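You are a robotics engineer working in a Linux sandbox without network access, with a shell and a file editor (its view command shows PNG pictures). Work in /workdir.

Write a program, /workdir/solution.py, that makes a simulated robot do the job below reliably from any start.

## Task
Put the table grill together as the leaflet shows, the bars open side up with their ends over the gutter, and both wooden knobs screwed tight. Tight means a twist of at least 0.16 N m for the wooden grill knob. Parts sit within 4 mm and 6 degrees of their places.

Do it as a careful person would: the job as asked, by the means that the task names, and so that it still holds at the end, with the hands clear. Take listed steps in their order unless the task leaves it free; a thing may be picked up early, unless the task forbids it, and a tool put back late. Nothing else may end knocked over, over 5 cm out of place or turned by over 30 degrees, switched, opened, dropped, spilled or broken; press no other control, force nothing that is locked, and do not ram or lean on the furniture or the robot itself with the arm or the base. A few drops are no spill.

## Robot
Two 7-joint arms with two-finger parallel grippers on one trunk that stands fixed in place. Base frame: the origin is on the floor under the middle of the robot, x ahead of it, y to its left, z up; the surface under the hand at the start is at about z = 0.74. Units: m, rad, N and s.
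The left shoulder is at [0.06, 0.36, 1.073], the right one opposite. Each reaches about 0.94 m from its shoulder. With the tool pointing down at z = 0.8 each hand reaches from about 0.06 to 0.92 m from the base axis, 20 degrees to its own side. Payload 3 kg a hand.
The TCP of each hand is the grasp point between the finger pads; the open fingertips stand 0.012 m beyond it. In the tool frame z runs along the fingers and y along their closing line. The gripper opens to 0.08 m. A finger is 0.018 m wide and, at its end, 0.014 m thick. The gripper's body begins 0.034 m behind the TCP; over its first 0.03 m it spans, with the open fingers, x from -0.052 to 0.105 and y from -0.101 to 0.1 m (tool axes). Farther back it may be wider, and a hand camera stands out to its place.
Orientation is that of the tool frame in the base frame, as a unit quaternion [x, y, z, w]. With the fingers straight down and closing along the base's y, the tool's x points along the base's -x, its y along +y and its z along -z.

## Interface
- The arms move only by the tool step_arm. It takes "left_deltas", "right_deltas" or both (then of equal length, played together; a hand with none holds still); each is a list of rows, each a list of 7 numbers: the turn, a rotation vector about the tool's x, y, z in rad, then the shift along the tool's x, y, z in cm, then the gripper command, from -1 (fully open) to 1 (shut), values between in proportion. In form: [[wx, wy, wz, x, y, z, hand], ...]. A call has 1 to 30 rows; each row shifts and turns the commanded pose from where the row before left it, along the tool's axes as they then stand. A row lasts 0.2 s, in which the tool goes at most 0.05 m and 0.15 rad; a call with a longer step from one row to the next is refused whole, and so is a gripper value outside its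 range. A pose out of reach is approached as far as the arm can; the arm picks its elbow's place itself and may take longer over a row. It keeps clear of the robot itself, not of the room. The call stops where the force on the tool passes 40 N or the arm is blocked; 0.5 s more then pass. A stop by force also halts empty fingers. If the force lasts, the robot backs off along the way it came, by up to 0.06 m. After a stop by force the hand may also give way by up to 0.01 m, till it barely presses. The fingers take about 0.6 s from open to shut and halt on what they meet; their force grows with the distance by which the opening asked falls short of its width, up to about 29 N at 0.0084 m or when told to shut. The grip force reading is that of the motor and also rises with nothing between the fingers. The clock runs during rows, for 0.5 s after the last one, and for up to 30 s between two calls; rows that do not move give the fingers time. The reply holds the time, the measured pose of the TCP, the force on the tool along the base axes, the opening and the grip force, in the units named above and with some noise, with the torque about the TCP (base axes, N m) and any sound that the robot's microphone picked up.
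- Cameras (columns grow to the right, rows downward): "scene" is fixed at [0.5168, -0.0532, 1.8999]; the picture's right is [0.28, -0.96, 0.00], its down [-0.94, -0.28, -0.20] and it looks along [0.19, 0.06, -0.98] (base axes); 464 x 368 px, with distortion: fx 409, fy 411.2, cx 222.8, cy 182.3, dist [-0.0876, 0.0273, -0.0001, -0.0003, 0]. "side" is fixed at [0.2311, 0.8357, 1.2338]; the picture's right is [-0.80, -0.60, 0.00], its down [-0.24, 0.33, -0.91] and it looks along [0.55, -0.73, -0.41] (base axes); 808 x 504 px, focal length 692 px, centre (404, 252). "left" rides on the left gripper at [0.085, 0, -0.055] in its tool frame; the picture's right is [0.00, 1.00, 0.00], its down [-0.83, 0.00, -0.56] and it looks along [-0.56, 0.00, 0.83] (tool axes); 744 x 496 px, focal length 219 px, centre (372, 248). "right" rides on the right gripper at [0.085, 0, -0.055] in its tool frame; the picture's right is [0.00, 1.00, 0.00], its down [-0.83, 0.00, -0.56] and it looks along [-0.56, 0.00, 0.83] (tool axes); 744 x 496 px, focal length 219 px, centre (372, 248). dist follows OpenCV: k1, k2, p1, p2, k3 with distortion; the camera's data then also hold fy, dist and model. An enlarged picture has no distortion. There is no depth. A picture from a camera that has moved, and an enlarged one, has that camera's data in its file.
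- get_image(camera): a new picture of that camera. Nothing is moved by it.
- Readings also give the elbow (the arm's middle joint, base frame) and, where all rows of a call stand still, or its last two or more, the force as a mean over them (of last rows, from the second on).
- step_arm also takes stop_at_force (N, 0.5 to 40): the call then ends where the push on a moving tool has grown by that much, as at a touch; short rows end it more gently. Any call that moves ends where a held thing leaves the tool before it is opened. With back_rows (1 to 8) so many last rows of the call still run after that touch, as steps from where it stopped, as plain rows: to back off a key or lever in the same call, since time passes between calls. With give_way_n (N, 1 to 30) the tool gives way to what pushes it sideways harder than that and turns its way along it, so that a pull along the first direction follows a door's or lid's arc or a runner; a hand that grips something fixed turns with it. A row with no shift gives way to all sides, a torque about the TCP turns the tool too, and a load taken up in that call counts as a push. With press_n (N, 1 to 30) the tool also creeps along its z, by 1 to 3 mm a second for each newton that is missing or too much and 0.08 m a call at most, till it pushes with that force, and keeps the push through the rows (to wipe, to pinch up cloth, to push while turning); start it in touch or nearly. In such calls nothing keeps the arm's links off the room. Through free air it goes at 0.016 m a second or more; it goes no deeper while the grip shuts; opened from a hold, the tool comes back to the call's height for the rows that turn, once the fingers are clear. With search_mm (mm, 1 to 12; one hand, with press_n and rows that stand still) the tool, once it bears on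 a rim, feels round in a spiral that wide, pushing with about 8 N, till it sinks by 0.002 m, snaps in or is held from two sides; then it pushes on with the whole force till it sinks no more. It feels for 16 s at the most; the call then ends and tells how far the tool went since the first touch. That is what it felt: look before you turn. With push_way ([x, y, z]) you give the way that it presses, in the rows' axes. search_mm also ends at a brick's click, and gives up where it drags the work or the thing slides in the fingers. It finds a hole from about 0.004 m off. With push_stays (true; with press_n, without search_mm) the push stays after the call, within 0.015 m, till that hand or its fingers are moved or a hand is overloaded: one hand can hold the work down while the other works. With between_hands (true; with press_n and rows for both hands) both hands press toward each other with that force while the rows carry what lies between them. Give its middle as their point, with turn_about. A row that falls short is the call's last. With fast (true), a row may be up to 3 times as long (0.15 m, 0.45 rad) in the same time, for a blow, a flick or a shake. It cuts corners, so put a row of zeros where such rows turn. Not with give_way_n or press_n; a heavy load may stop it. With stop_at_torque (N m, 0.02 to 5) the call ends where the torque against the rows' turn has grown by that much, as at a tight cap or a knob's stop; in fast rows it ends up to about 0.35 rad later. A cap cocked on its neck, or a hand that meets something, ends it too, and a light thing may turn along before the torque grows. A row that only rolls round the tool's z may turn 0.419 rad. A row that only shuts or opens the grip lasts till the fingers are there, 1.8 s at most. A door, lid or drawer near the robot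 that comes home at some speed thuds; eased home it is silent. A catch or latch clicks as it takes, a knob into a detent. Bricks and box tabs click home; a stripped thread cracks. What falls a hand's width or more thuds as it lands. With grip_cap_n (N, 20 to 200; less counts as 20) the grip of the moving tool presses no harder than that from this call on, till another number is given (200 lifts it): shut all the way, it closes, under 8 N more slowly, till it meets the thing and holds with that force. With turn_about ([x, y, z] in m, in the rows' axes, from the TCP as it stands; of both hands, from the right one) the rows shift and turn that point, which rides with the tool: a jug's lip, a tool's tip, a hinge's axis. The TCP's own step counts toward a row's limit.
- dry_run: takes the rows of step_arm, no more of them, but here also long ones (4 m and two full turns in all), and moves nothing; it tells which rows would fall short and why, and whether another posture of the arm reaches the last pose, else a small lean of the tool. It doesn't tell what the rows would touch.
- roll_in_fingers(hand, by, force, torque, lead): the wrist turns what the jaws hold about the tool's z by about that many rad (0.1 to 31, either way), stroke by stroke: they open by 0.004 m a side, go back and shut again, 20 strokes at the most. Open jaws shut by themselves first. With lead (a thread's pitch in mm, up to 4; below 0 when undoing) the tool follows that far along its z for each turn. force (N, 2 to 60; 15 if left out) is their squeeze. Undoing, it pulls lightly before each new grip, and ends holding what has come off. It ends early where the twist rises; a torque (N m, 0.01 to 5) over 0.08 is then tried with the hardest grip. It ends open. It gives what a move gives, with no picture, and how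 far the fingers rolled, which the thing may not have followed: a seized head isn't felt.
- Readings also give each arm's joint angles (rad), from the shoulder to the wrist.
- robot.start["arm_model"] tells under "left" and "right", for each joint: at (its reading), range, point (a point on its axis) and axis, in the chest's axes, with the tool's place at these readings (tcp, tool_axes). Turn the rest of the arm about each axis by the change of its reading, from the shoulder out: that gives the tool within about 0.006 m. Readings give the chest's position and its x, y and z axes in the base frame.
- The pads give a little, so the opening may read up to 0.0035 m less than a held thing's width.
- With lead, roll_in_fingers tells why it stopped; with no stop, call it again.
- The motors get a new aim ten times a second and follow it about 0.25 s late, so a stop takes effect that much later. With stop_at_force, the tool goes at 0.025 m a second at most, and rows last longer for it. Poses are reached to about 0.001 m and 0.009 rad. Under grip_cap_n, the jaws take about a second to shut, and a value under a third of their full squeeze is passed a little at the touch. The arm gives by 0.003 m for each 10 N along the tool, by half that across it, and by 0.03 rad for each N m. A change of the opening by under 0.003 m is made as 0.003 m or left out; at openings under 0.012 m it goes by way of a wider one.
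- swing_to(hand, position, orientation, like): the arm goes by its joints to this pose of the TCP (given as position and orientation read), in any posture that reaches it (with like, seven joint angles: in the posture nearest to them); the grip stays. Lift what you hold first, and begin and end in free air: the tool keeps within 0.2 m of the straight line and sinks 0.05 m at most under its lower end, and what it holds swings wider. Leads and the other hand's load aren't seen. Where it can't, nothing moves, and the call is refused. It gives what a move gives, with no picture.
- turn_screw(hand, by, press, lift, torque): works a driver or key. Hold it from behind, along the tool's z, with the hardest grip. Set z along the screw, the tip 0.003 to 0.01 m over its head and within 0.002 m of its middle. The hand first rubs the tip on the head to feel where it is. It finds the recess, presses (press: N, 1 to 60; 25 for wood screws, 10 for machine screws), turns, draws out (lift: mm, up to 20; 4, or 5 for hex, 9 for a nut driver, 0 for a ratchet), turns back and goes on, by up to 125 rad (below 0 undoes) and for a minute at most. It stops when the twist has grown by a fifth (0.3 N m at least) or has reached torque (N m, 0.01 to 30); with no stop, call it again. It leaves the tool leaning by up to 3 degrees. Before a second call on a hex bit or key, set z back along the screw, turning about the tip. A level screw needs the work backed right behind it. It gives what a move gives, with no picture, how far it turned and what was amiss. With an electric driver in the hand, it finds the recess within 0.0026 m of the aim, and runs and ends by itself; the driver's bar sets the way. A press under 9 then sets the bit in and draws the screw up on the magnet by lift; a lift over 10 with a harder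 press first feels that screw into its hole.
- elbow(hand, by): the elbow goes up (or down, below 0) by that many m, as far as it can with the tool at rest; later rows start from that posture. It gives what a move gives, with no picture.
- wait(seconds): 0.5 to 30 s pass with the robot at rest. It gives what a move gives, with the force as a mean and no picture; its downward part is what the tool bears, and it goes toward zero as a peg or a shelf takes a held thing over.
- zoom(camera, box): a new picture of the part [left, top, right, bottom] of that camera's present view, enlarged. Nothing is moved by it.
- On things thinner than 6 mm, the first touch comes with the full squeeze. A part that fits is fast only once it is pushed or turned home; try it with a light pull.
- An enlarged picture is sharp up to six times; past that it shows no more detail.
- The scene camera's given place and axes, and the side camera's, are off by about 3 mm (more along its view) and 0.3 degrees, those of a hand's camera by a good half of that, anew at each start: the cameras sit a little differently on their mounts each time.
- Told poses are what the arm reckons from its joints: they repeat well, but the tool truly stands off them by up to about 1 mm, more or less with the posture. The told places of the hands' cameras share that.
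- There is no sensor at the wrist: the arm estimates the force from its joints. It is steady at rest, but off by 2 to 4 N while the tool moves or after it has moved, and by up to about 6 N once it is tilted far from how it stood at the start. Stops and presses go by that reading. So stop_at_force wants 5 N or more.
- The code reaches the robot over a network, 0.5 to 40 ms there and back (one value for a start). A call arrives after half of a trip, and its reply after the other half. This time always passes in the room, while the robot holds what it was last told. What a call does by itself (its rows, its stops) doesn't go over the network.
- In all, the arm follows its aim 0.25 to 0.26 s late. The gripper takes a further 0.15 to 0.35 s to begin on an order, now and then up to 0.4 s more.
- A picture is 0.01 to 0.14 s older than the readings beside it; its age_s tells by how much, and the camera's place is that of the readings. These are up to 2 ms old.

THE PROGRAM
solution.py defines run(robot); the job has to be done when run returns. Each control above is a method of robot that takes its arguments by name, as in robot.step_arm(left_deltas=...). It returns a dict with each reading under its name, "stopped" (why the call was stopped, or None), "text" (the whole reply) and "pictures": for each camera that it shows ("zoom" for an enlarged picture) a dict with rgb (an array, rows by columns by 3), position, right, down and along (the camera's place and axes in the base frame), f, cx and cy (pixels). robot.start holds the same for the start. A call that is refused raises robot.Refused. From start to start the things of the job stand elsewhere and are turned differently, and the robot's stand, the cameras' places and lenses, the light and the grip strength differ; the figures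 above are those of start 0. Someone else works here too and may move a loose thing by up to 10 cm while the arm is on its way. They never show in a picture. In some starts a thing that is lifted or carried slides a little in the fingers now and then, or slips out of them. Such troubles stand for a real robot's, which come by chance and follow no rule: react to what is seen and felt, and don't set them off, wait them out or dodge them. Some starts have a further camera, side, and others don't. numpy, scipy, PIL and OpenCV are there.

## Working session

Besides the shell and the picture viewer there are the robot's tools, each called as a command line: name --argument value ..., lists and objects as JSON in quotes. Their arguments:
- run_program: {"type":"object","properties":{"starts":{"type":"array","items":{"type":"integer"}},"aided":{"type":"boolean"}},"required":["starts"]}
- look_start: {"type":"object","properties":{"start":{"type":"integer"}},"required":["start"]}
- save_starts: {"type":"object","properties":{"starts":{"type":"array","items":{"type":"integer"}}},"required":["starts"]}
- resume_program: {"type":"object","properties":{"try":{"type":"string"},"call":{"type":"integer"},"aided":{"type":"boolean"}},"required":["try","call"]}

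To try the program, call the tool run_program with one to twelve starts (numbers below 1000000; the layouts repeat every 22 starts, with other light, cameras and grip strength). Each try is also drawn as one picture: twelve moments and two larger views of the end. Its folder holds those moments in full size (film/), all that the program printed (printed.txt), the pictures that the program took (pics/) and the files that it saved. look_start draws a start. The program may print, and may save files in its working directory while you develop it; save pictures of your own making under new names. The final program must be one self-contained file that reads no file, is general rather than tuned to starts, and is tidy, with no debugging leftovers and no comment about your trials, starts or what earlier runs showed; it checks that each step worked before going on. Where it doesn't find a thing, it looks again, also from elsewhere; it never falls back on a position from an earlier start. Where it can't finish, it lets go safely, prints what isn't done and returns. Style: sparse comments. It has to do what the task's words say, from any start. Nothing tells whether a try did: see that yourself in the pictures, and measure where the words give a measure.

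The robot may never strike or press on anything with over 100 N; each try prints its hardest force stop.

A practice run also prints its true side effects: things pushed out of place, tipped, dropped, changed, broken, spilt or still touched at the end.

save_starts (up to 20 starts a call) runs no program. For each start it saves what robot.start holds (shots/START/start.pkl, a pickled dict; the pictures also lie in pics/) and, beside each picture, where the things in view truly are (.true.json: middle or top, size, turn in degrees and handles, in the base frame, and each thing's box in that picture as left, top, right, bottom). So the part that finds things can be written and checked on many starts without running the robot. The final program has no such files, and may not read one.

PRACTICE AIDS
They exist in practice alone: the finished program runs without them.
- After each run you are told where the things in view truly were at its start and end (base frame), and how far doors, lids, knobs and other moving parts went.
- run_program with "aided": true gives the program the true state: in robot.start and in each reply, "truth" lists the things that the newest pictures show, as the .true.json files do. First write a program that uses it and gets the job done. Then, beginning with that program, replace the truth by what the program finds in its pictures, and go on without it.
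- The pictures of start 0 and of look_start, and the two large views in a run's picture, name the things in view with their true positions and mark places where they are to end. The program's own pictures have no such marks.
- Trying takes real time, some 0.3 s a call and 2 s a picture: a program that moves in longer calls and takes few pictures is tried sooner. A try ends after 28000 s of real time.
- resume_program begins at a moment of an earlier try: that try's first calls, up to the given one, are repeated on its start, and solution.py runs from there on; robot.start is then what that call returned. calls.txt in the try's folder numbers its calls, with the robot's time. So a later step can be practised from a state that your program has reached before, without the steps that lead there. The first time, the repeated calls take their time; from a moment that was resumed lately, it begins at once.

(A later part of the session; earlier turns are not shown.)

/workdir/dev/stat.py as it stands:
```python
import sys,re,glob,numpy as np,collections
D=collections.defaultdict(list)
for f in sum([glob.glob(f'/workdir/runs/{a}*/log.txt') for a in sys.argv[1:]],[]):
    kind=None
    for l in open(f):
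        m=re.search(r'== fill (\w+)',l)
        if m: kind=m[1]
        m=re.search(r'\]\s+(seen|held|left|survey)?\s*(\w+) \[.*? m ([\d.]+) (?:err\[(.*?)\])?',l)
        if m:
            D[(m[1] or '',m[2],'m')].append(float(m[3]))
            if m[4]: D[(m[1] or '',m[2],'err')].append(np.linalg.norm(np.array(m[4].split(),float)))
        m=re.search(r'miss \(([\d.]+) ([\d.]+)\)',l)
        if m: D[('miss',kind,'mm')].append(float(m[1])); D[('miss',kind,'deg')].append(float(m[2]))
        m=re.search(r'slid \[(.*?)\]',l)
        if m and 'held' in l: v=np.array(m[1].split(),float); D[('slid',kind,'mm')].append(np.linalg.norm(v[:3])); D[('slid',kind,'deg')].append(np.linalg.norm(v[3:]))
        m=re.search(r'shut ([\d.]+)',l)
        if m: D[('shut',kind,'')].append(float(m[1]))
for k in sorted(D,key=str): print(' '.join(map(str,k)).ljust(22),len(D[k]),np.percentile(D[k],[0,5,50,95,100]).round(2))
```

run_program --starts '[0,13,6,15]' --aided true

```text
start 0: the program ran to its end; ended at 1103 s after 582 calls; force stops 0; side effects: none; picture: runs/016_start0/film.png
truly, at the start (base frame, m): table grill body middle [0.674, 0.047, 0.781], turned -96.0 degrees; grill bar middle [0.816, 0.495, 0.766], turned -90.0 degrees; grill bar middle [0.815, 0.457, 0.766], turned -90.0 degrees; grill bar middle [0.815, 0.419, 0.766], turned -90.0 degrees; grill bar middle [0.815, 0.381, 0.766], turned -90.0 degrees; grill bar middle [0.815, 0.343, 0.766], turned -90.0 degrees; grill bar middle [0.815, 0.305, 0.766], turned -90.0 degrees; notched bearer middle [0.751, -0.209, 0.766], turned 0.0 degrees; notched bearer middle [0.751, -0.246, 0.766], turned 0.0 degrees; grease gutter middle [0.751, -0.294, 0.762], turned 0.0 degrees; fire brick middle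 [0.678, -0.348, 0.763], turned -90.0 degrees; fire brick middle [0.678, -0.412, 0.763], turned -90.0 degrees; fire brick middle [0.822, -0.349, 0.763], turned -90.0 degrees; fire brick middle [0.822, -0.413, 0.763], turned -90.0 degrees; wooden grill knob middle [0.637, 0.431, 0.767], turned 129.0 degrees; wooden grill knob middle [0.637, 0.344, 0.767], turned -73.0 degrees
truly, at the end (base frame, m): table grill body middle [0.614, 0.04, 0.781], turned -90.0 degrees; grill bar middle [0.624, 0.103, 0.828], turned -90.0 degrees; grill bar middle [0.624, 0.145, 0.828], turned -90.0 degrees; grill bar middle [0.626, 0.061, 0.828], turned 90.0 degrees; grill bar middle [0.626, 0.019, 0.828], turned 90.0 degrees; grill bar middle [0.627, -0.023, 0.828], turned 90.0 degrees; grill bar middle [0.625, -0.065, 0.828], turned -90.0 degrees; notched bearer middle [0.703, 0.04, 0.817], turned 90.0 degrees; notched bearer middle [0.56, 0.04, 0.811], turned 90.0 degrees; grease gutter middle [0.528, 0.039, 0.797], turned 90.0 degrees; fire brick middle [0.631, -0.054, 0.772], turned -90.0 degrees; fire brick middle [0.631, 0.009, 0.772], turned -90.0 degrees; fire brick middle [0.631, 0.135, 0.772], turned -90.0 degrees; fire brick middle [0.631, 0.071, 0.772], turned -90.0 degrees; wooden grill knob middle [0.632, -0.133, 0.828], turned -59.0 degrees; wooden grill knob middle [0.631, 0.213, 0.828], turned 29.0 degrees
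stopped in row 3 (right hand): the held thing left the tool; the commanded pose is now the measured one
stopped in row 5 (left hand): the held thing left the tool; the commanded pose is now the measured one
the knob is not where it was

start 13: the program ran to its end; ended at 1009 s after 496 calls; force stops 0; side effects: none; picture: runs/016_start13/film.png
truly, at the start (base frame, m): table grill body middle [0.76, -0.064, 0.781], turned -94.0 degrees; grill bar middle [0.845, 0.38, 0.766], turned -90.0 degrees; grill bar middle [0.845, 0.342, 0.766], turned -90.0 degrees; grill bar middle [0.845, 0.304, 0.766], turned -90.0 degrees; grill bar middle [0.845, 0.266, 0.766], turned -90.0 degrees; grill bar middle [0.845, 0.228, 0.766], turned -90.0 degrees; grill bar middle [0.845, 0.19, 0.766], turned -90.0 degrees; notched bearer middle [0.8, -0.305, 0.766], turned 0.0 degrees; notched bearer middle [0.8, -0.342, 0.766], turned 0.0 degrees; grease gutter middle [0.8, -0.39, 0.762], turned 0.0 degrees; fire brick middle [0.728, -0.444, 0.763], turned -90.0 degrees; fire brick middle [0.728, -0.508, 0.763], turned -90.0 degrees; fire brick middle [0.872, -0.444, 0.763], turned -90.0 degrees; fire brick middle [0.872, -0.508, 0.763], turned -90.0 degrees; wooden grill knob middle [0.699, 0.285, 0.767], turned 102.0 degrees; wooden grill knob middle [0.669, 0.209, 0.767], turned 143.0 degrees
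truly, at the end (base frame, m): table grill body middle [0.665, -0.032, 0.781], turned -90.0 degrees; grill bar middle [0.675, 0.03, 0.828], turned -90.0 degrees; grill bar middle [0.676, 0.072, 0.828], turned -90.0 degrees; grill bar middle [0.677, -0.012, 0.828], turned 90.0 degrees; grill bar middle [0.677, -0.054, 0.828], turned 90.0 degrees; grill bar middle [0.677, -0.096, 0.828], turned 90.0 degrees; grill bar middle [0.676, -0.138, 0.828], turned -90.0 degrees; notched bearer middle [0.754, -0.033, 0.817], turned 90.0 degrees; notched bearer middle [0.611, -0.033, 0.811], turned 90.0 degrees; grease gutter middle [0.578, -0.032, 0.797], turned 90.0 degrees; fire brick middle [0.682, -0.126, 0.772], turned -90.0 degrees; fire brick middle [0.682, -0.063, 0.772], turned -90.0 degrees; fire brick middle [0.681, 0.061, 0.772], turned -90.0 degrees; fire brick middle [0.682, -0.001, 0.772], turned -90.0 degrees; wooden grill knob middle [0.682, 0.141, 0.828], turned 128.0 degrees; wooden grill knob middle [0.682, -0.205, 0.828], turned 164.0 degrees
there is no room to take the knob so

start 6: the program ran to its end; ended at 1081 s after 560 calls; force stops 0; side effects: none; picture: runs/016_start6/film.png
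truly, at the start (base frame, m): table grill body middle [0.721, 0.084, 0.781], turned -91.0 degrees; grill bar middle [0.769, 0.534, 0.766], turned -90.0 degrees; grill bar middle [0.769, 0.496, 0.766], turned -90.0 degrees; grill bar middle [0.769, 0.458, 0.766], turned -90.0 degrees; grill bar middle [0.769, 0.42, 0.766], turned -90.0 degrees; grill bar middle [0.769, 0.382, 0.766], turned -90.0 degrees; grill bar middle [0.769, 0.344, 0.766], turned -90.0 degrees; notched bearer middle [0.75, -0.155, 0.766], turned 0.0 degrees; notched bearer middle [0.75, -0.192, 0.766], turned 0.0 degrees; grease gutter middle [0.75, -0.24, 0.762], turned 0.0 degrees; fire brick middle [0.678, -0.294, 0.763], turned -90.0 degrees; fire brick middle [0.678, -0.358, 0.763], turned -90.0 degrees; fire brick middle [0.822, -0.294, 0.763], turned -90.0 degrees; fire brick middle [0.822, -0.358, 0.763], turned -90.0 degrees; wooden grill knob middle [0.624, 0.546, 0.767], turned -115.0 degrees; wooden grill knob middle [0.614, 0.347, 0.767], turned -36.0 degrees
truly, at the end (base frame, m): table grill body middle [0.604, 0.07, 0.781], turned -90.0 degrees; grill bar middle [0.616, 0.133, 0.828], turned -90.0 degrees; grill bar middle [0.614, 0.175, 0.828], turned -90.0 degrees; grill bar middle [0.616, 0.091, 0.828], turned 90.0 degrees; grill bar middle [0.616, 0.049, 0.828], turned 90.0 degrees; grill bar middle [0.615, 0.007, 0.828], turned 90.0 degrees; grill bar middle [0.615, -0.035, 0.828], turned -90.0 degrees; notched bearer middle [0.55, 0.07, 0.811], turned 90.0 degrees; notched bearer middle [0.694, 0.07, 0.817], turned 90.0 degrees; grease gutter middle [0.518, 0.07, 0.797], turned 90.0 degrees; fire brick middle [0.621, -0.026, 0.772], turned -90.0 degrees; fire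 brick middle [0.621, 0.037, 0.772], turned -90.0 degrees; fire brick middle [0.621, 0.165, 0.772], turned -90.0 degrees; fire brick middle [0.621, 0.1, 0.772], turned -90.0 degrees; wooden grill knob middle [0.622, -0.103, 0.828], turned -169.0 degrees; wooden grill knob middle [0.621, 0.243, 0.828], turned 135.0 degrees
stopped in row 4 (right hand): the held thing left the tool; the commanded pose is now the measured one
the gutter does not go in

start 15: the program ran to its end; ended at 1003 s after 491 calls; force stops 0; side effects: none; picture: runs/016_start15/film.png
truly, at the start (base frame, m): table grill body middle [0.734, 0.052, 0.781], turned -90.0 degrees; grill bar middle [0.795, 0.48, 0.766], turned -90.0 degrees; grill bar middle [0.795, 0.442, 0.766], turned -90.0 degrees; grill bar middle [0.795, 0.404, 0.766], turned -90.0 degrees; grill bar middle [0.795, 0.366, 0.766], turned -90.0 degrees; grill bar middle [0.795, 0.328, 0.766], turned -90.0 degrees; grill bar middle [0.795, 0.29, 0.766], turned -90.0 degrees; notched bearer middle [0.75, -0.205, 0.766], turned 0.0 degrees; notched bearer middle [0.75, -0.242, 0.766], turned 0.0 degrees; grease gutter middle [0.75, -0.29, 0.762], turned 0.0 degrees; fire brick middle [0.678, -0.344, 0.763], turned -90.0 degrees; fire brick middle [0.678, -0.408, 0.763], turned -90.0 degrees; fire brick middle [0.822, -0.344, 0.763], turned -90.0 degrees; fire brick middle [0.822, -0.408, 0.763], turned -90.0 degrees; wooden grill knob middle [0.613, 0.439, 0.767], turned 44.0 degrees; wooden grill knob middle [0.613, 0.322, 0.767], turned -102.0 degrees
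truly, at the end (base frame, m): table grill body middle [0.624, 0.059, 0.781], turned -90.0 degrees; grill bar middle [0.634, 0.122, 0.828], turned -90.0 degrees; grill bar middle [0.635, 0.164, 0.828], turned -90.0 degrees; grill bar middle [0.636, 0.08, 0.828], turned 90.0 degrees; grill bar middle [0.636, 0.038, 0.828], turned 90.0 degrees; grill bar middle [0.636, -0.004, 0.828], turned 90.0 degrees; grill bar middle [0.634, -0.046, 0.828], turned -90.0 degrees; notched bearer middle [0.713, 0.059, 0.817], turned 90.0 degrees; notched bearer middle [0.569, 0.059, 0.811], turned 90.0 degrees; grease gutter middle [0.537, 0.059, 0.797], turned 90.0 degrees; fire brick middle [0.642, -0.037, 0.772], turned -90.0 degrees; fire brick middle [0.641, 0.026, 0.772], turned -90.0 degrees; fire brick middle [0.641, 0.155, 0.772], turned -90.0 degrees; fire brick middle [0.641, 0.09, 0.772], turned -90.0 degrees; wooden grill knob middle [0.642, -0.114, 0.828], turned -163.0 degrees; wooden grill knob middle [0.641, 0.232, 0.828], turned 51.0 degrees
```

```bash
cd /workdir && cat src/40_bench.py src/50_plan.py
```

```text
# ---------------------------------------------------------------- what lies where

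TABLE_LOW, TABLE_HIGH = (480, -680), (960, 680)


def resting(along, about, rise=0, tilt=0):
    return spread((along, along, rise), (tilt, tilt, about))


def bottom(solid, T):
    return apply(T, solid.corners)[:, 2].min()


def clearance(solid, T, others, most=10):
    """The least distance from a solid in that pose to those things; below 0 where they overlap."""
    for other in others:
        between = inv(T) @ other.T
        if norm(between[:3, 3]) < solid.radius + other.solid.radius + most:
            most = solid.nearest(apply(between, other.solid.points), most)
            most = other.solid.nearest(apply(inv(between), solid.points), most)
    return most


def balance_white(view, others):
    """Takes the commonest colour on the middle of the table for the table's."""
    points = grid((570, -300), (900, 300), 12, TABLE)
    colours = chroma(view.colours(points[view.shows(points, others)]))
    white = np.median(colours, 0)
    for radius in (.15, .06, .03, .03):
        off = norm(colours - white, axis=1)
        white = np.median(colours[off <= max(radius, np.percentile(off, 10))], 0)
    view.camera.white = white.astype(np.float32)


def find_body(scene, views, before=None, contents=()):
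    """Finds the grill's body, and by it how the scene camera truly stands."""
    brackets = box((-126, -116, -106, 106, 116, 126), (-115, -108, -100), [46.3])

    def brightness(body):
        points = apply(body.T, brackets)
        return np.concatenate([v.colours(points[v.shows(points, [body])])[:, 1] for v in [scene] + views]).mean()

    def inside(body):
        return [Thing(thing.kind, body.T @ inv(before.T) @ thing.T) for thing in contents]

    scene.doubt, bodies = spread(0, 0), []
    for T in Plan(scene, (500, -400), (950, 400), TABLE + 72, 4, rim=220).scan(BODY, LEVEL, TABLE, 4 if contents else 2):
        body = min((Thing(BODY, T @ twin) for twin in END_FOR_END),
                   key=lambda body: gap(body.T, before.T)[1] if contents else brightness(body))
        grope(body, [scene], resting(4, 1.2), inside(body), 500)
        fit({body: resting(3, 1, 5)}, [scene], inside(body))
        bodies.append(body)
    body = max(bodies, key=lambda body: body.match)
    told, first = scene.T @ inv(scene.camera.fix), body.T
    grope(body, views, resting(6, .4, 4), inside(body))
    fit({body: resting(5, 1, 5)}, views, inside(body))
    scene.T, scene.doubt, scene.correction = body.T @ inv(first) @ scene.T, spread(4, .3), np.zeros(6)
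    fit({body: resting(3, 1, 3)}, views + [scene], inside(body))
    scene.camera.fix = inv(told) @ scene.T
    return body


def overlap(thing, other):
    if BODY in (thing.kind, other.kind):
        return clearance(thing.solid, thing.T, [other]) < -1.4
    inner = apply(inv(other.T) @ thing.T, thing.solid.spots * .75)
    return ((inner @ other.solid.hull[:, :3].T + other.solid.hull[:, 3]).max(1) < 1).mean() > .03


def judge(kind, T, views, others, tilt=None):
    """Fits a guessed part to the views that show it best; its merit tells how likely it is there."""
    thing = Thing(kind, T)
    spots = apply(T, thing.solid.spots[:30])
    shown = sorted(views[1:], key=lambda v: -v.shows(spots, others).mean() / norm(v.eye - thing.place))
    views = views[:1] + shown[:2]
    if tilt:
        doubt = resting(0, 12, 0, 2 * tilt) if kind is KNOB else resting(0, 1.5, 0, tilt)
        sight, across = thing.place - views[0].eye, unit(np.cross(UP, T[:3, 0] + .01))
        doubt[:3, :3] = np.c_[np.cross(across, UP) * (2 + kind.solid.radius / 30), across * 2, sight / sight[2] * 7]
        grope(thing, views, doubt, others, tries=800)
    fit({thing: resting(2, 3, 3, 3)}, views, others)
    thing.merit = thing.match + .25 * min(tinted(thing, views, others), .6)
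    return thing


def find_parts(views, known, earlier=()):
    """Adds to the known things the parts that the views show, sought first where they were seen earlier."""
    for view in views:
        view.doubt = spread(0, 0)
    plan = Plan(views[0], TABLE_LOW, TABLE_HIGH, TABLE + 32, 2)
    guesses, tried = [judge(thing.kind, thing.T, views, known) for thing in earlier], {kind: [] for kind in PARTS}

    def likeliest():
        found = list(known)
        for guess in sorted(guesses, key=lambda guess: guess.kind.merit - guess.merit):
            wanted = sum(thing.kind is guess.kind for thing in found) < guess.kind.count
            if wanted and guess.merit > guess.kind.merit and not any(overlap(guess, thing) for thing in found):
                found.append(guess)
        return found

    for rests, tilt in ((1, 1), (2, 1), (3, 2), (1, 5)):
        sure = [thing for thing in likeliest() if thing in known or thing.merit > thing.kind.merit + .06]
        for kind in PARTS:
            missing = kind.count - sum(thing.kind is kind for thing in sure)
            for rest in kind.rests[:rests] * (missing > 0):
                poses = plan.scan(kind, rest, TABLE + 11, missing + 6, sure, tried[kind] * (tilt < 5))
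                tried[kind] += poses
                fresh = [judge(kind, T, views, sure, tilt) for T in poses]
                # A bearer also looks much the same a notch farther on.
                guesses += fresh + [judge(kind, guess.T @ shift(notch), views, sure) for guess in fresh
                                    if kind is BEARER and guess.merit > .45 for notch in (-42, 42)]
    return likeliest()


class Room:
    """How far each place on the table is from its edge and from all that stands there but the things of the job."""
    STEP = 4

    def __init__(self, scene, things):
        size = np.subtract(TABLE_HIGH, TABLE_LOW) // self.STEP
        rgb = scene.plan_view(TABLE_LOW, size, self.STEP, TABLE, cv2.blur(scene.rgb, (3, 3)))
        bare = (likeness(chroma(rgb) - scene.camera.white, TABLE_TINT) > .1) & (rgb.min(2) > 0)
        points = grid(TABLE_LOW, np.subtract(TABLE_HIGH, self.STEP), self.STEP, TABLE)
        hidden = (abs(apply(inv(things[0].T), points)[:, :2]) < (149, 94)).all(1)
        for thing in things:
            if bottom(thing.solid, thing.T) < TABLE + 4 or thing.place[2] > TABLE + 45:
                back = inv(thing.T)
                hidden |= thing.solid.hides(apply(back, scene.eye), apply(back, points), 6)
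        hidden = hidden.reshape(size).T
        free = cv2.medianBlur((bare | hidden).astype(np.uint8), 5)
        free[:, :int(np.median(free[len(free) // 5:-len(free) // 5].argmax(1)))] = 0
        self.distances = self.STEP * cv2.distanceTransform(np.pad(free, 1), cv2.DIST_L2, 5)[1:-1, 1:-1]
        cv2.imwrite('room.png', np.hstack([rgb[..., ::-1], np.repeat(np.clip(self.distances * 2 + 60. * free, 0, 255)[..., None], 3, 2).astype(np.uint8)]))  # DEV

    def around(self, points):
        cells = np.round((points[..., :2] - TABLE_LOW) / self.STEP).astype(int)
        cells = np.clip(cells, 0, np.array(self.distances.shape[::-1]) - 1)
        return self.distances[cells[..., 1], cells[..., 0]]


# ---------------------------------------------------------------- grasps and plans

class Grasp:
    """The tool's pose in a part's frame, what the jaws span there, and how much it is to be avoided.

    gaps are the ways to come down on the part: the room left beside it for the one finger and the other.
    """

    def __init__(self, T, width, cost, gaps):
        self.T, self.width, self.cost, self.gaps = T, width, cost, gaps
        self.wide = width + 2 * max(map(min, gaps))
        self.release = max(12, width + 4)


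SNUG = [(1.5, 1.5), (2.5, 2.5), (4, 4), (7, 7)]
LOPSIDED = SNUG + [pair[::way] for pair in ((1.5, 2.5), (1.5, 4.5), (2.5, 32.5)) for way in (1, -1)]


def grasps(kind, width, tip, cost=0, pitches=(0, 6, 12, 20, 28), side=LEVEL, gaps=SNUG):
    """Grasps from above with the fingertips at that point, once the part is turned by side."""
    found = []
    for flip, pitch, sign in itertools.product((0, 180), pitches, (-1, 1)):
        T = inv(side) @ tool_down(np.add(tip, (0, 0, pitch / 12)), flip, sign * pitch) @ shift(z=-12)
        if not any(np.allclose(twin @ T, grasp.T) for twin in kind.twins for grasp in found):
            found.append(Grasp(T, width, cost + pitch / 12, gaps))
    return found


AXIAL = grasps(KNOB, 32, (0, 0, 2), 0, (0,), turn('y', -90))[0]
GRASPS = {
    BODY: [grasp for sign in (-1, 1) for side, tips in ((LEVEL, box(range(-105, 106, 35), [86.5], [53])),
                                                        (turn('z', 90), box((-42, 42), [141.5], [66])))
           for tip in tips for grasp in grasps(BODY, 3, tip * (1, sign, 1), 0, (0, 12, 24), side, [(8.5, 8.5)])]
    + [grasp for u in (-162, 162) for grasp in grasps(BODY, 40, (u, 0, 51), 2, (0, 12))],
    BRICK: [grasp for z, cost in ((-2.5, 0), (2, .5), (4.5, 2)) for grasp in grasps(BRICK, 45, (0, 0, z), cost, gaps=LOPSIDED)],
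    BEARER: grasps(BEARER, 4, (0, 0, 2.5), gaps=[(4, 4), (7, 7)]),
    GUTTER: grasps(GUTTER, 1.2, (0, 13.9, -2), gaps=[(3.4, 3.4), (5.4, 5.4)]),
    BAR: grasps(BAR, 1.5, (0, 11.25, 1.6), gaps=[(3.25, 3.25)]),
    # A lying knob taken aslant from its head's side can be stood on its stud by the same hand.
    KNOB: ([Grasp(tool_down((12, 0, 2), 0, -pitch), 32, cost, SNUG) for pitch, cost in ((45, 0), (40, .3), (35, .6))]
           + grasps(KNOB, 24, (-17, 0, -12), 0, (0, 15)) + grasps(KNOB, 32, (11, 0, -12), 0, (0, 15))
           + grasps(KNOB, 52, (0, 0, -10), 2, (0,), turn('z', 90)) + [AXIAL]
           + grasps(KNOB, 24, (0, 0, 8), 1, (0, 30), turn('y', 90))),
}


class Slot:
    """A part's place in the body's frame."""

    def __init__(self, kind, T):
        self.kind, self.T = kind, T
        # Where a wall is too near for the fingers, a brick is set on one edge and let go leaning.
        leans = (0, 5, -5, 8, -8, 11, -11) if kind is BRICK else (0,)
        edges = [shift(0, -22.5 * np.sign(lean), -12.5) for lean in leans]
        self.releases = [T @ edge @ turn('x', lean) @ inv(edge) for lean, edge in zip(leans, edges)]

        self.surroundings = np.r_[apply(T, kind.solid.corners), apply(raised(T, 40), kind.solid.corners)]
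        if kind is not KNOB:
            self.surroundings = np.r_[self.surroundings, box((-145, 145), (-90, 90), (20, 82))]
        self.slack = 11 if kind is KNOB else 4.5
        self.hops = [(0, 0)] + [(size * u, size * v) for size in (1, 1.8) for u, v in ((1, 0), (-1, 0), (0, 1), (0, -1))]

    def nearest(self, thing, body):
        """Of the part's like poses in this place, the one nearest to the thing's."""
        return min((self.T @ twin for twin in self.kind.twins), key=lambda T: gap(body.T @ T, thing.T)[1])

    def miss(self, thing, body):
        """How far, and by what angle, the thing is off this place."""
        between = inv(body.T @ self.nearest(thing, body)) @ thing.T
        if self.kind is KNOB:
            return norm(between[:3, 3]), np.degrees(np.arccos(min(1, between[0, 0])))
        return gap(between, LEVEL)

    def offside(self, thing, body):
        """How far the ends of a part that is still held are from where they can drop into place."""
        ends = box((thing.solid.low[0], thing.solid.high[0]), [0], [0])
        off = apply(thing.T, ends) - apply(body.T @ self.nearest(thing, body), ends)
        return max(norm(off[:, :2], axis=1).max() - 1.5 - 2 * (self.kind is BRICK), off[:, 2].max() - self.slack,
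                   np.ptp(off[:, 2]) - 3 if self.kind is not KNOB else 0)

    def holds(self, thing, body):
        """Whether the part sits here; a knob need only be on its stud."""
        far, angle = self.miss(thing, body)
        return far < 12 and angle < 12 if self.kind is KNOB else far < 3.3 and angle < 4.8


STEPS = [
    [Slot(BRICK, shift(u, 0, 32.5) @ turn('z', 90)) for u in (-94.5, 94.5)],
    [Slot(BRICK, shift(u, 0, 32.5) @ turn('z', 90)) for u in (-31.5, 31.5)],
    [Slot(BEARER, shift(0, v, z)) for v, z in ((72, 77), (-72, 71))],
    [Slot(GUTTER, shift(0, -103.5, 57))],
    [Slot(BAR, shift(u, -6.4, 87.4) @ turn('z', 90) @ turn('y', -2.4)) for u in range(-105, 106, 42)],
    [Slot(KNOB, shift(u, 0, EAR_TOP + 26) @ turn('y', -90)) for u in (-STUD_U, STUD_U)],
]


def hand_room(T, opening, things, floor):
    """The hand's clearance from the things, from the floor under the fingers and from the table's back."""
    solid = hand_solid(opening)
    corners = apply(T, solid.corners)
    heights = corners[:, 2] - np.where(solid.corners[:, 2] > -10, floor - 1.5, TABLE + 18)
    return clearance(solid, T, things, min(6, heights.min(), 945 - corners[:, 0].max()))


def tightness(room):
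    return np.inf if room < -.3 else 3 / max(room, .7) - .5 + 4 * max(0, .7 - room)


def first(items):
    return items[0]


def pose_cost(arm, T):
    return arm.strain(T) + 6 * abs(T[2, 1]) if T[2, 2] < -.54 else np.inf


def overhang(T, ground):
    """How far the palm reaches beyond the ground that the parts stood on, where there may be taller things."""
    return max(0, (apply(T, box([0], (-101, 101), [-34]))[:, :2] @ ground[:, :2].T + ground[:, 2]).max())


def take_cost(arm, thing, grasp, things, ground):
    """The cost of taking a thing so, and the tool's pose and opening to do it with."""
    best, base = (np.inf, None, None), pose_cost(arm, thing.T @ grasp.T) + grasp.cost
    if base < np.inf:
        others = [other for other in things if other is not thing]
        floor = bottom(thing.solid, thing.T)
        for a, b in grasp.gaps[::-1]:
            T, opening = thing.T @ grasp.T @ shift(y=(a - b) / 2), grasp.width + a + b
            cost = base + abs(a - b) / 40 + overhang(T, ground) / (8 if thing.kind is BRICK else 80)
            if cost + tightness(min(a, b) + .5) < best[0]:
                cost += tightness(min(hand_room(T, opening, others, floor), min(a, b) + .5))
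                best = min(best, (cost, T, opening), key=first)
    return best


def give_cost(arm, slot, body, grasp, things):
    """The cost of leaving a part in that slot, and the tool's pose for it."""
    best = np.inf, None
    tools = [body.T @ release @ twin @ grasp.T for release in slot.releases for twin in slot.kind.twins]
    for cost, T in sorted(((pose_cost(arm, T), T) for T in tools), key=first):
        for drop in (0, 1.5, 3):
            if cost + drop / 2 < best[0]:
                room = hand_room(raised(T, drop), grasp.release - 2, things, TABLE)
                best = min(best, (cost + drop / 2 + tightness(room), raised(T, drop)), key=first)
    return best


def meeting(tools, ceiling, body):
    """The cost and pose of a part in free air in which each arm reaches its tool pose in the part's frame."""
    left, right = (tools[arm][:3, 2] for arm in sorted(tools, key=lambda arm: -arm.side))
    level = pose(axes=Rotation.align_vectors([0, 1, 0], right - left)[0].as_matrix())
    options = []
    for yaw, lean, roll in itertools.product((0, -25, 25), (0, -25, 25), range(0, 360, 30)):
        R = turn('z', yaw) @ turn('x', lean) @ turn('y', roll) @ level
        if max((R @ T)[2, 2] for T in tools.values()) < .2:
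            low = min(bottom(hand_solid(50), R @ T) for T in tools.values())
            for place in ((660, 250), (660, -250), (640, 180), (640, -180), (660, 0)):
                M = shift(*place, ceiling + 20 - low) @ R
                cost = sum(max(arm.strain(M @ T), arm.strain(M @ T @ shift(z=-70))) for arm, T in tools.items())
                over = (abs(apply(inv(body.T), M[:3, 3])[:2]) < (200, 140)).all()
                options.append((cost + (M[2, 3] - TABLE) / 80 + over, M))
    return min(options + [(np.inf, None)], key=first)


class Route:
    """How a part gets into a slot: straight, or passed from hand to hand where its grasp won't do."""

    def __init__(self, job, slot):
        self.job, self.slot, self.kind, self.known = job, slot, slot.kind, {}

    def onward(self, arm, held, passes):
        """The cost from that hold on, and the other hand's (twin, grasp) if the part has to be passed."""
        if (arm, held, passes) not in self.known:
            if passes == 0:
                step = give_cost(arm, self.slot, self.job.body, held, self.job.things)[0], None
            else:
                step = self.onward(arm, held, 0)
                step = step if step[0] < np.inf else self.passing(arm, held, passes)
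            self.known[arm, held, passes] = step
        return self.known[arm, held, passes]

    def passing(self, arm, held, passes):
        other, options = self.job.rig.other(arm), []
        for grasp in GRASPS[self.kind]:
            cost = self.onward(other, grasp, passes - 1)[0] + grasp.cost + 5
            for twin in self.kind.twins[::6 if self.kind is KNOB else 1]:
                T = twin @ grasp.T
                if cost < np.inf and T[:3, 2] @ held.T[:3, 2] < .4:
                    room = clearance(hand_solid(grasp.wide), T, [Hand(held.wide, held.T)], 12)
                    options.append((cost + tightness(room / 2 - 2) - .5 * T[:3, 2] @ held.T[:3, 2], twin, grasp))
        for cost, twin, grasp in sorted(options, key=first)[:4]:
            if cost < np.inf:
                cost += meeting({arm: held.T, other: twin @ grasp.T}, self.job.ceiling, self.job.body)[0]
            if cost < np.inf:
                return cost, (twin, grasp)
        return np.inf, None

    def takes(self, things):
        """Each way to take one of the things: (cost, arm, thing, twin, grasp)."""
        job = self.job
        for thing, arm in itertools.product(things, job.rig.arms):
            way, lying = norm(thing.place - job.body.place) / 300, thing.T
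            others = [other for other in job.things if other is not thing]
            for twin, grasp in itertools.product(self.kind.twins, GRASPS[self.kind]):
                cost = take_cost(arm, Thing(self.kind, lying @ twin), grasp, others, job.ground)[0]
                if cost < np.inf:
                    yield cost + way + job.misgiving(thing, lying @ twin @ grasp.T), arm, thing, twin, grasp

    def best_take(self, things):
        takes = sorted(self.takes(things), key=first)
        for passes in range(3):
            best = np.inf, None
            for cost, arm, thing, twin, grasp in takes:
                if cost + 5 * passes < best[0]:
                    best = min(best, (cost + self.onward(arm, grasp, passes)[0], (arm, thing, twin, grasp)), key=first)
            if best[1]:
                break
        return best

    def best_shove(self, things, limit):
        """A short slide that makes one of the things cheaper to take than limit: (arm, tool pose, shift)."""
        job, best = self.job, (limit, None)
        for thing, length, angle in itertools.product(things, (15, 35, 65), range(0, 360, 45)):
            lying, others = thing.T, [other for other in job.things if other is not thing]
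            move = length * turn('z', heading(lying[:3, 0]) + angle)[:3, 0]
            way = [shift(*share * move) @ lying for share in (0, .25, .5, .75, 1)]
            rooms = [clearance(thing.solid, T, others, 3) for T in way]
            if bottom(thing.solid, lying) < TABLE + 4:
                rooms = [min(room, job.room.around(apply(T, thing.solid.spots)).min()) for room, T in zip(rooms, way)]
            if min(rooms) > rooms[0] - 1:
                thing.T = way[-1]
                cost, thing.T = self.best_take([thing])[0] + 1 + length / 12, lying
                if cost < best[0]:
                    strain, arm, T = fingertip_on(job.rig.arms, thing, move, others, job.ground)
                    best = min(best, (cost + strain / 10, (arm, T, move)), key=first)
        DEV.log('shove', limit, best[0], best[1] and (best[1][0].name, best[1][1][:3].T.ravel(), best[1][2]))  # DEV
        return best[1]


def fingertip_on(arms, thing, move, others, ground):
    """The cost, arm and tool pose for pressing on the middle of a thing, in order to slide it by move."""
    points = apply(thing.T, thing.solid.points)
    top = points[np.argsort(norm(points[:, :2] - thing.place[:2], axis=1))[:len(points) // 3], 2].max()
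    options = []
    for arm, yaw, pitch in itertools.product(arms, range(0, 360, 30), (0, -15, 15, -30, 30)):
        T = tool_down((*thing.place[:2], top + abs(pitch) / 7), yaw, pitch) @ shift(z=-12)
        cost = abs(pitch) / 12 + max(pose_cost(arm, end) + overhang(end, ground) / 8 for end in (T, shift(*move) @ T))
        if cost < np.inf:
            cost += tightness(min(hand_room(end, 2, others, TABLE) for end in (T, shift(*move) @ T)))
        options.append((cost, arm, T))
    return min(options, key=first)


def resting_place(arm, things, room):
    """The tool's pose for setting its load down: where it was taken, or else on the nearest free spot."""
    load, spots = arm.load, grid((580, -560), (860, 560), 20, TABLE)
    spots = spots[room.around(spots) > 20]
    places = [load.origin] + [shift(*spot) @ turn('z', yaw) @ rest for yaw in range(0, 360, 30) for rest in load.kind.rests
                              for spot in spots[np.argsort(norm(spots - load.place, axis=1))]]
    for P in sorted(places, key=lambda P: (P is not load.origin) * norm(P[:3, 3] - load.place)):
        T = P @ inv(arm.in_hand)
        free = P is load.origin or room.around(apply(P, load.solid.spots[:100])).min() > 8
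        if (free and pose_cost(arm, T) < 6 and clearance(load.solid, P, things, 25) > (24 if P is not load.origin else 0)
                and hand_room(T, arm.grasp.release, things, bottom(load.solid, P)) > -.3):
            return T
    raise Trouble(f'there is nowhere to put the {load.kind.name} down')


def footing(places, yaw, room, parts):
    """For the body at each of those places: how far its feet are from any edge, and it from any part."""
    axes = turn('z', yaw)[:3, :3]
    feet = room.around(places[:, None] + box((-128, 128), (-73, 73), [0]) @ axes.T).min(1) - 11
    points = np.vstack([apply(part.T, part.solid.points[::12]) for part in parts] + [np.zeros(3)])
    local = abs((points[None] - places[:, None]) @ axes)[..., :2]
    sizes = np.where(points[:, 2:] > TABLE + 42, (192, 123), (143, 88))
    return np.minimum(feet, (local - sizes).max(2).min(1))


def station(arms, body, room, parts):
    """The pose of the body in which the hands reach all its places and it hinders the taking of no part."""
    left, right = arms
    points = np.vstack([apply(part.T, part.solid.points[::12]) for part in parts] + [np.zeros(3)])
    holds = {part: [T for twin in part.kind.twins for grasp in GRASPS[part.kind]
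                    for T in [part.T @ twin @ grasp.T] if T[2, 2] < -.96][::2] for part in parts}

    def spare(arm, T, point, yaw=0, pitch=0):
        return arm.posture(tool_down(apply(T, np.array(point)), yaw, pitch))[0]

    def awkwardness(T):
        reach = [spare(left, T, (u, 0, 100), 0, 6) for u in (-110, 110)]
        reach += [max(spare(arm, T, (u, 0, 110)) for arm in arms) for u in (-STUD_U, STUD_U)]
        if any(part.kind in (BRICK, BEARER, GUTTER) for part in parts):
            reach += [spare(right, T, (0, v, 90), 90, pitch) for v, pitch in ((72, 0), (-72, 0), (-118, 12))]
            reach += [spare(right, T, (u, 0, 45), 0, 6) for u in (-110, 110)]
        stand = footing(T[None, :3, 3], heading(T[:3, 0]), room, parts)[0]
        ears = (abs(apply(inv(T), points)[:, :2]) - (192, 20)).max(1).min()
        way, angle = gap(body.T, T)
        return (np.exp((16 - min(reach)) / 8) + np.exp((16 - stand) / 8) + np.exp((12 - ears) / 8)
                + way / 400 + angle / 150 + 1.5 * (T is not body.T))

    def hindrance(part, T):
        rooms = []
        for hold in holds[part]:
            rooms.append(clearance(hand_solid(30), hold, [Thing(BODY, T)], 10))
            if rooms[-1] == 10:
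                break
        return min(4, np.exp((6 - max(rooms + [0])) / 3))

    poses = [shift(x, y, body.place[2]) @ turn('z', yaw)
             for x in range(610, 711, 10) for y in range(-160, 121, 10) for yaw in (-90, 90)
             if abs(wrap(yaw - heading(body.T[:3, 0]))) < 110]
    best = np.inf, body.T
    for cost, T in sorted(((awkwardness(T), T) for T in poses + [body.T]), key=first):
        if cost < best[0]:
            best = min(best, (cost + sum(hindrance(part, T) - hindrance(part, shift(z=-1000)) for part in parts), T), key=first)
    return best[1]


def body_way(body, goal, room, parts):
    """Poses that slide the body to the goal, in each as near to it as there is room for."""
    yaw, angle = heading(body.T[:3, 0]), wrap(heading(goal[:3, 0]) - heading(body.T[:3, 0]))
    way, places = [body.T], grid((600, -200), (820, 200), 6, body.place[2])
    for turned in np.arange(0, angle, np.copysign(15, angle))[:-1]:
        stand = np.minimum(*(footing(places, yaw + turned + a, room, parts) for a in (0, np.copysign(10, angle))))
        cost = np.exp((16 - stand) / 6) + norm(places - goal[:3, 3], axis=1) / 40
        way.append(shift(*places[np.argmin(cost + norm(places - way[-1][:3, 3], axis=1) / 100)]) @ turn('z', yaw + turned))
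    return way + [goal]


def sampled(way, length, angle):
    """Poses along the way, at most that far apart, and nearer to each other toward its ends."""
    marks = np.cumsum([0] + [np.divide(gap(A, B), (length, angle)).max() + 1e-6 for A, B in zip(way, way[1:])])
    shares = np.interp(eased(int(1.58 * marks[-1]) + 1) * marks[-1], marks, range(len(way))) - 1e-9
    return [nudged(way[int(s)], s % 1 * step_between(way[int(s)], way[int(s) + 1])) for s in shares]


def wall_grips(arms, way, things):
    """A grasp on the body's walls for each hand, with which both can follow the way."""
    poses, options = way[:1] + sampled(way, 80, 30), []
    for arm in arms:
        options.append([])
        for grasp in GRASPS[BODY]:
            strains = [arm.strain(T @ grasp.T) for T in poses]
            rolls = [arm.posture(T @ grasp.T)[2] for T in poses]
            if max(strains) < np.inf and abs(np.diff(rolls)).max() < 90:
                cost = max(strains) + grasp.cost + tightness(hand_room(way[0] @ grasp.T, grasp.wide, things, TABLE))
                options[-1].append((cost, grasp))
    pairs = []
    for (a, left), (b, right) in itertools.product(*options):
        apart = norm(left.T[:3, 3] - right.T[:3, 3])
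        abreast = min((T @ left.T)[1, 3] - (T @ right.T)[1, 3] for T in poses)
        offset = norm(left.T[:2, 3] + right.T[:2, 3]) / 2
        if apart > 150 and abreast > 60 and a + b < np.inf:
            pairs.append((a + b + offset / 60 + 150 / abreast, left, right))
    for _, left, right in sorted(pairs, key=first):
        if clearance(hand_solid(20), left.T, [Hand(20, right.T)], 40) > 35:
            return dict(zip(arms, (left, right)))
    return {}


class Hand:
    def __init__(self, opening, T):
        self.solid, self.T = hand_solid(opening), T
```

```bash
cd /workdir && for s in 0 13 6 15; do echo "== $s"; grep -E "TROUBLE|missed|dry|swing |shove|put down|rolled|roll_in" runs/016_start$s/log.txt | cut -c1-330; done; python3 dev/stat.py 016
```

```text
== 0
[174 230s] !!!!!!!! TROUBLE stopped in row 3 (right hand): the held thing left the tool; the commanded pose is now the measured one
[410 556s] !!!!!!!! TROUBLE stopped in row 5 (left hand): the held thing left the tool; the commanded pose is now the measured one
[445 597s] !!!!!!!! TROUBLE the knob is not where it was
[525 772s]    ! roll_in_fingers  | fingers rolled: 17.977 / strokes: 7
[525 772s]   rolled [-1.5 -1.  -2. ] [-1.3 -1.   0.1] 47.70
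[526 836s]    ! roll_in_fingers  | fingers rolled: 15.708 / strokes: 6
[526 836s]   rolled [-0.7  0.5 -3.9] [-1.4 -2.7 -1.2] 47.40
[527 871s]    ! roll_in_fingers the twist at the wrist rose to the torque asked for | fingers rolled: 3.648 / strokes: 4
[527 871s]   rolled [-0.8  0.1 -4.3] [ 1.4 -1.3  0. ] 47.70
[573 1006s]    ! roll_in_fingers  | fingers rolled: 19.722 / strokes: 7
[573 1006s]   rolled [-1.1  0.6 -3.7] [ 0.2 -1.   3.5] 48.30
[574 1070s]    ! roll_in_fingers  | fingers rolled: 15.708 / strokes: 6
[574 1070s]   rolled [-1.3  0.7 -5.9] [-2.5 -1.6  2. ] 48.30
[575 1094s]    ! roll_in_fingers the twist at the wrist rose to the torque asked for | fingers rolled: 2.356 / strokes: 3
[575 1094s]   rolled [-1.4  0.8 -6.4] [-0.9 -1.4  1.8] 48.30
== 13
[362 504s] !!!!!!!! TROUBLE there is no room to take the knob so
[441 678s]    ! roll_in_fingers  | fingers rolled: 17.977 / strokes: 7
[441 678s]   rolled [ 0.3  0.4 -2.5] [-1.5 -0.2  1.3] 48.50
[442 744s]    ! roll_in_fingers  | fingers rolled: 15.708 / strokes: 6
[442 744s]   rolled [-0.2 -0.5 -5.5] [-1.3  0.4  0.3] 48.20
[443 781s]    ! roll_in_fingers the twist at the wrist rose to the torque asked for | fingers rolled: 3.648 / strokes: 4
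[443 781s]   rolled [-0.2 -0.6 -5.6] [-1.8  0.3  1.3] 48.50
[487 907s]    ! roll_in_fingers  | fingers rolled: 19.548 / strokes: 7
[487 907s]   rolled [-0.4  0.9 -4. ] [-1.9 -0.9  0.2] 48.20
[488 974s]    ! roll_in_fingers  | fingers rolled: 15.708 / strokes: 6
[488 974s]   rolled [-0.1  0.4 -6.9] [-0.6 -0.8  0.7] 48.00
[489 1000s]    ! roll_in_fingers the twist at the wrist rose to the torque asked for | fingers rolled: 1.937 / strokes: 3
[489 1000s]   rolled [-1.2 -0.4 -6.5] [-1.1  0.1 -1.1] 48.00
== 6
[102 137s] !!!!!!!! TROUBLE stopped in row 4 (right hand): the held thing left the tool; the commanded pose is now the measured one
[273 349s] !!!!!!!! TROUBLE the gutter does not go in
[505 747s]    ! roll_in_fingers  | fingers rolled: 18.151 / strokes: 7
[505 747s]   rolled [-0.6  0.6 -2.6] [-1.5  2.2  1. ] 47.50
[506 812s]    ! roll_in_fingers  | fingers rolled: 15.708 / strokes: 6
[506 812s]   rolled [-0.9 -0.  -5.4] [1.4 2.  1. ] 47.50
[507 848s]    ! roll_in_fingers the twist at the wrist rose to the torque asked for | fingers rolled: 3.63 / strokes: 4
[507 848s]   rolled [-0.9  0.1 -5.9] [1.1 1.2 0.8] 46.80
[551 982s]    ! roll_in_fingers  | fingers rolled: 19.548 / strokes: 7
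[551 982s]   rolled [ 0.3  1.1 -4.6] [-0.4  0.  -0.3] 48.50
[552 1046s]    ! roll_in_fingers  | fingers rolled: 15.708 / strokes: 6
[552 1046s]   rolled [ 0.3  1.  -7.6] [ 1.  -0.1 -0.7] 48.50
[553 1073s]    ! roll_in_fingers the twist at the wrist rose to the torque asked for | fingers rolled: 2.548 / strokes: 3
[553 1073s]   rolled [-0.1  1.3 -7.8] [-0.6  0.9 -0.9] 48.50
== 15
[438 674s]    ! roll_in_fingers  | fingers rolled: 18.151 / strokes: 7
[438 674s]   rolled [-0.8 -0.4 -5.1] [-0.1  1.   0.1] 47.70
[439 737s]    ! roll_in_fingers  | fingers rolled: 15.708 / strokes: 6
[439 737s]   rolled [-0.8 -0.2 -7.6] [1.9 1.4 2.5] 47.70
[440 774s]    ! roll_in_fingers the twist at the wrist rose to the torque asked for | fingers rolled: 3.962 / strokes: 4
[440 774s]   rolled [-0.7 -0.1 -8.5] [1.3 1.2 0.3] 47.70
[482 904s]    ! roll_in_fingers  | fingers rolled: 19.548 / strokes: 7
[482 904s]   rolled [-0.6  0.1 -2.2] [0.4 1.1 2.3] 47.80
[483 968s]    ! roll_in_fingers  | fingers rolled: 15.708 / strokes: 6
[483 968s]   rolled [-0.6 -0.2 -4.8] [ 2.5 -0.5  1.8] 47.70
[484 994s]    ! roll_in_fingers the twist at the wrist rose to the torque asked for | fingers rolled: 2.356 / strokes: 3
[484 994s]   rolled [-0.3 -0.  -4.3] [ 1.1 -1.4  1.9] 47.50
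 body err              205 [0.24 0.41 0.98 1.73 2.01]
 body m                205 [0.33 0.37 0.43 0.49 0.52]
held bar err           49 [0.33 0.4  0.97 1.56 1.79]
held bar m             49 [0.4  0.42 0.49 0.55 0.56]
held bearer err        16 [0.77 0.84 1.1  1.81 1.81]
held bearer m          16 [0.56 0.57 0.64 0.68 0.69]
held brick err         33 [0.3  0.56 1.52 2.23 2.38]
held brick m           33 [0.45 0.47 0.56 0.66 0.7 ]
held gutter err        15 [1.69 2.19 4.14 5.16 5.3 ]
held gutter m          15 [0.47 0.47 0.5  0.55 0.56]
held knob err          20 [0.41 0.51 0.9  1.53 1.81]
held knob m            20 [0.55 0.55 0.59 0.62 0.62]
left bar err           24 [0.3  0.37 0.85 1.58 1.64]
left bar m             24 [0.39 0.4  0.48 0.52 0.53]
left bearer err        8 [0.57 0.64 1.13 1.73 1.75]
left bearer m          8 [0.64 0.65 0.68 0.73 0.73]
left brick err         16 [0.45 0.52 1.09 2.17 2.4 ]
left brick m           16 [0.66 0.66 0.68 0.7  0.7 ]
left gutter err        4 [1.12 1.18 1.6  2.13 2.2 ]
left gutter m          4 [0.42 0.42 0.44 0.47 0.48]
left knob err          16 [0.33 0.55 1.19 2.14 2.3 ]
left knob m            16 [0.51 0.56 0.62 0.66 0.67]
miss bar deg           24 [0.19 0.45 1.81 3.12 3.26]
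miss bar mm            24 [0.39 0.7  0.98 1.55 2.03]
miss bearer deg        8 [0.12 0.16 0.4  0.89 0.91]
miss bearer mm         8 [0.27 0.35 0.59 1.29 1.4 ]
miss brick deg         16 [0.29 0.36 0.78 1.02 1.05]
miss brick mm          16 [0.23 0.52 1.22 1.79 1.82]
miss gutter deg        4 [0.52 0.54 0.94 1.44 1.48]
miss gutter mm         4 [0.59 0.63 1.2  1.57 1.57]
miss knob deg          16 [0.17 0.18 0.42 0.89 1.  ]
miss knob mm           16 [0.57 0.7  4.88 8.52 8.66]
seen bar err           48 [0.22 0.35 0.81 1.8  2.43]
seen bar m             48 [0.43 0.47 0.56 0.6  0.61]
seen bearer err        18 [1.07 1.09 1.37 2.36 2.64]
seen bearer m          18 [0.62 0.63 0.65 0.68 0.68]
seen brick err         34 [1.02 1.12 1.55 2.09 2.13]
seen brick m           34 [0.55 0.58 0.62 0.65 0.66]
seen gutter err        8 [1.7  1.73 2.19 3.5  3.61]
seen gutter m          8 [0.37 0.37 0.43 0.49 0.49]
seen knob err          37 [ 0.14  0.22  0.63  1.4  69.14]
seen knob m            37 [0.02 0.56 0.65 0.68 0.7 ]
shut bar               24 [2.2  2.23 2.5  2.6  2.6 ]
shut bearer            9 [3.8 3.8 3.8 3.8 3.8]
shut brick             17 [44.6 44.6 44.8 44.9 44.9]
shut gutter            4 [2.6  2.64 2.9  2.9  2.9 ]
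shut knob              17 [22.6  22.68 30.7  31.24 31.4 ]
slid bar deg           49 [0.14 0.24 1.02 2.89 3.04]
slid bar mm            49 [0.1  0.18 0.62 1.35 3.51]
slid bearer deg        16 [0.1  0.13 0.66 1.8  2.1 ]
slid bearer mm         16 [0.   0.   0.45 2.54 2.57]
slid brick deg         33 [0.14 0.21 1.14 1.87 2.22]
slid brick mm          33 [0.1  0.1  0.81 2.68 3.92]
slid gutter deg        15 [0.1  0.13 1.14 2.84 2.84]
slid gutter mm         15 [0.33 0.36 1.86 4.9  5.31]
slid knob deg          20 [0.1  0.14 0.7  1.08 2.57]
slid knob mm           20 [0.   0.1  0.52 1.95 8.31]
survey body err        10 [0.35 0.4  1.25 1.69 1.85]
survey body m          10 [0.4  0.4  0.44 0.49 0.5 ]
```

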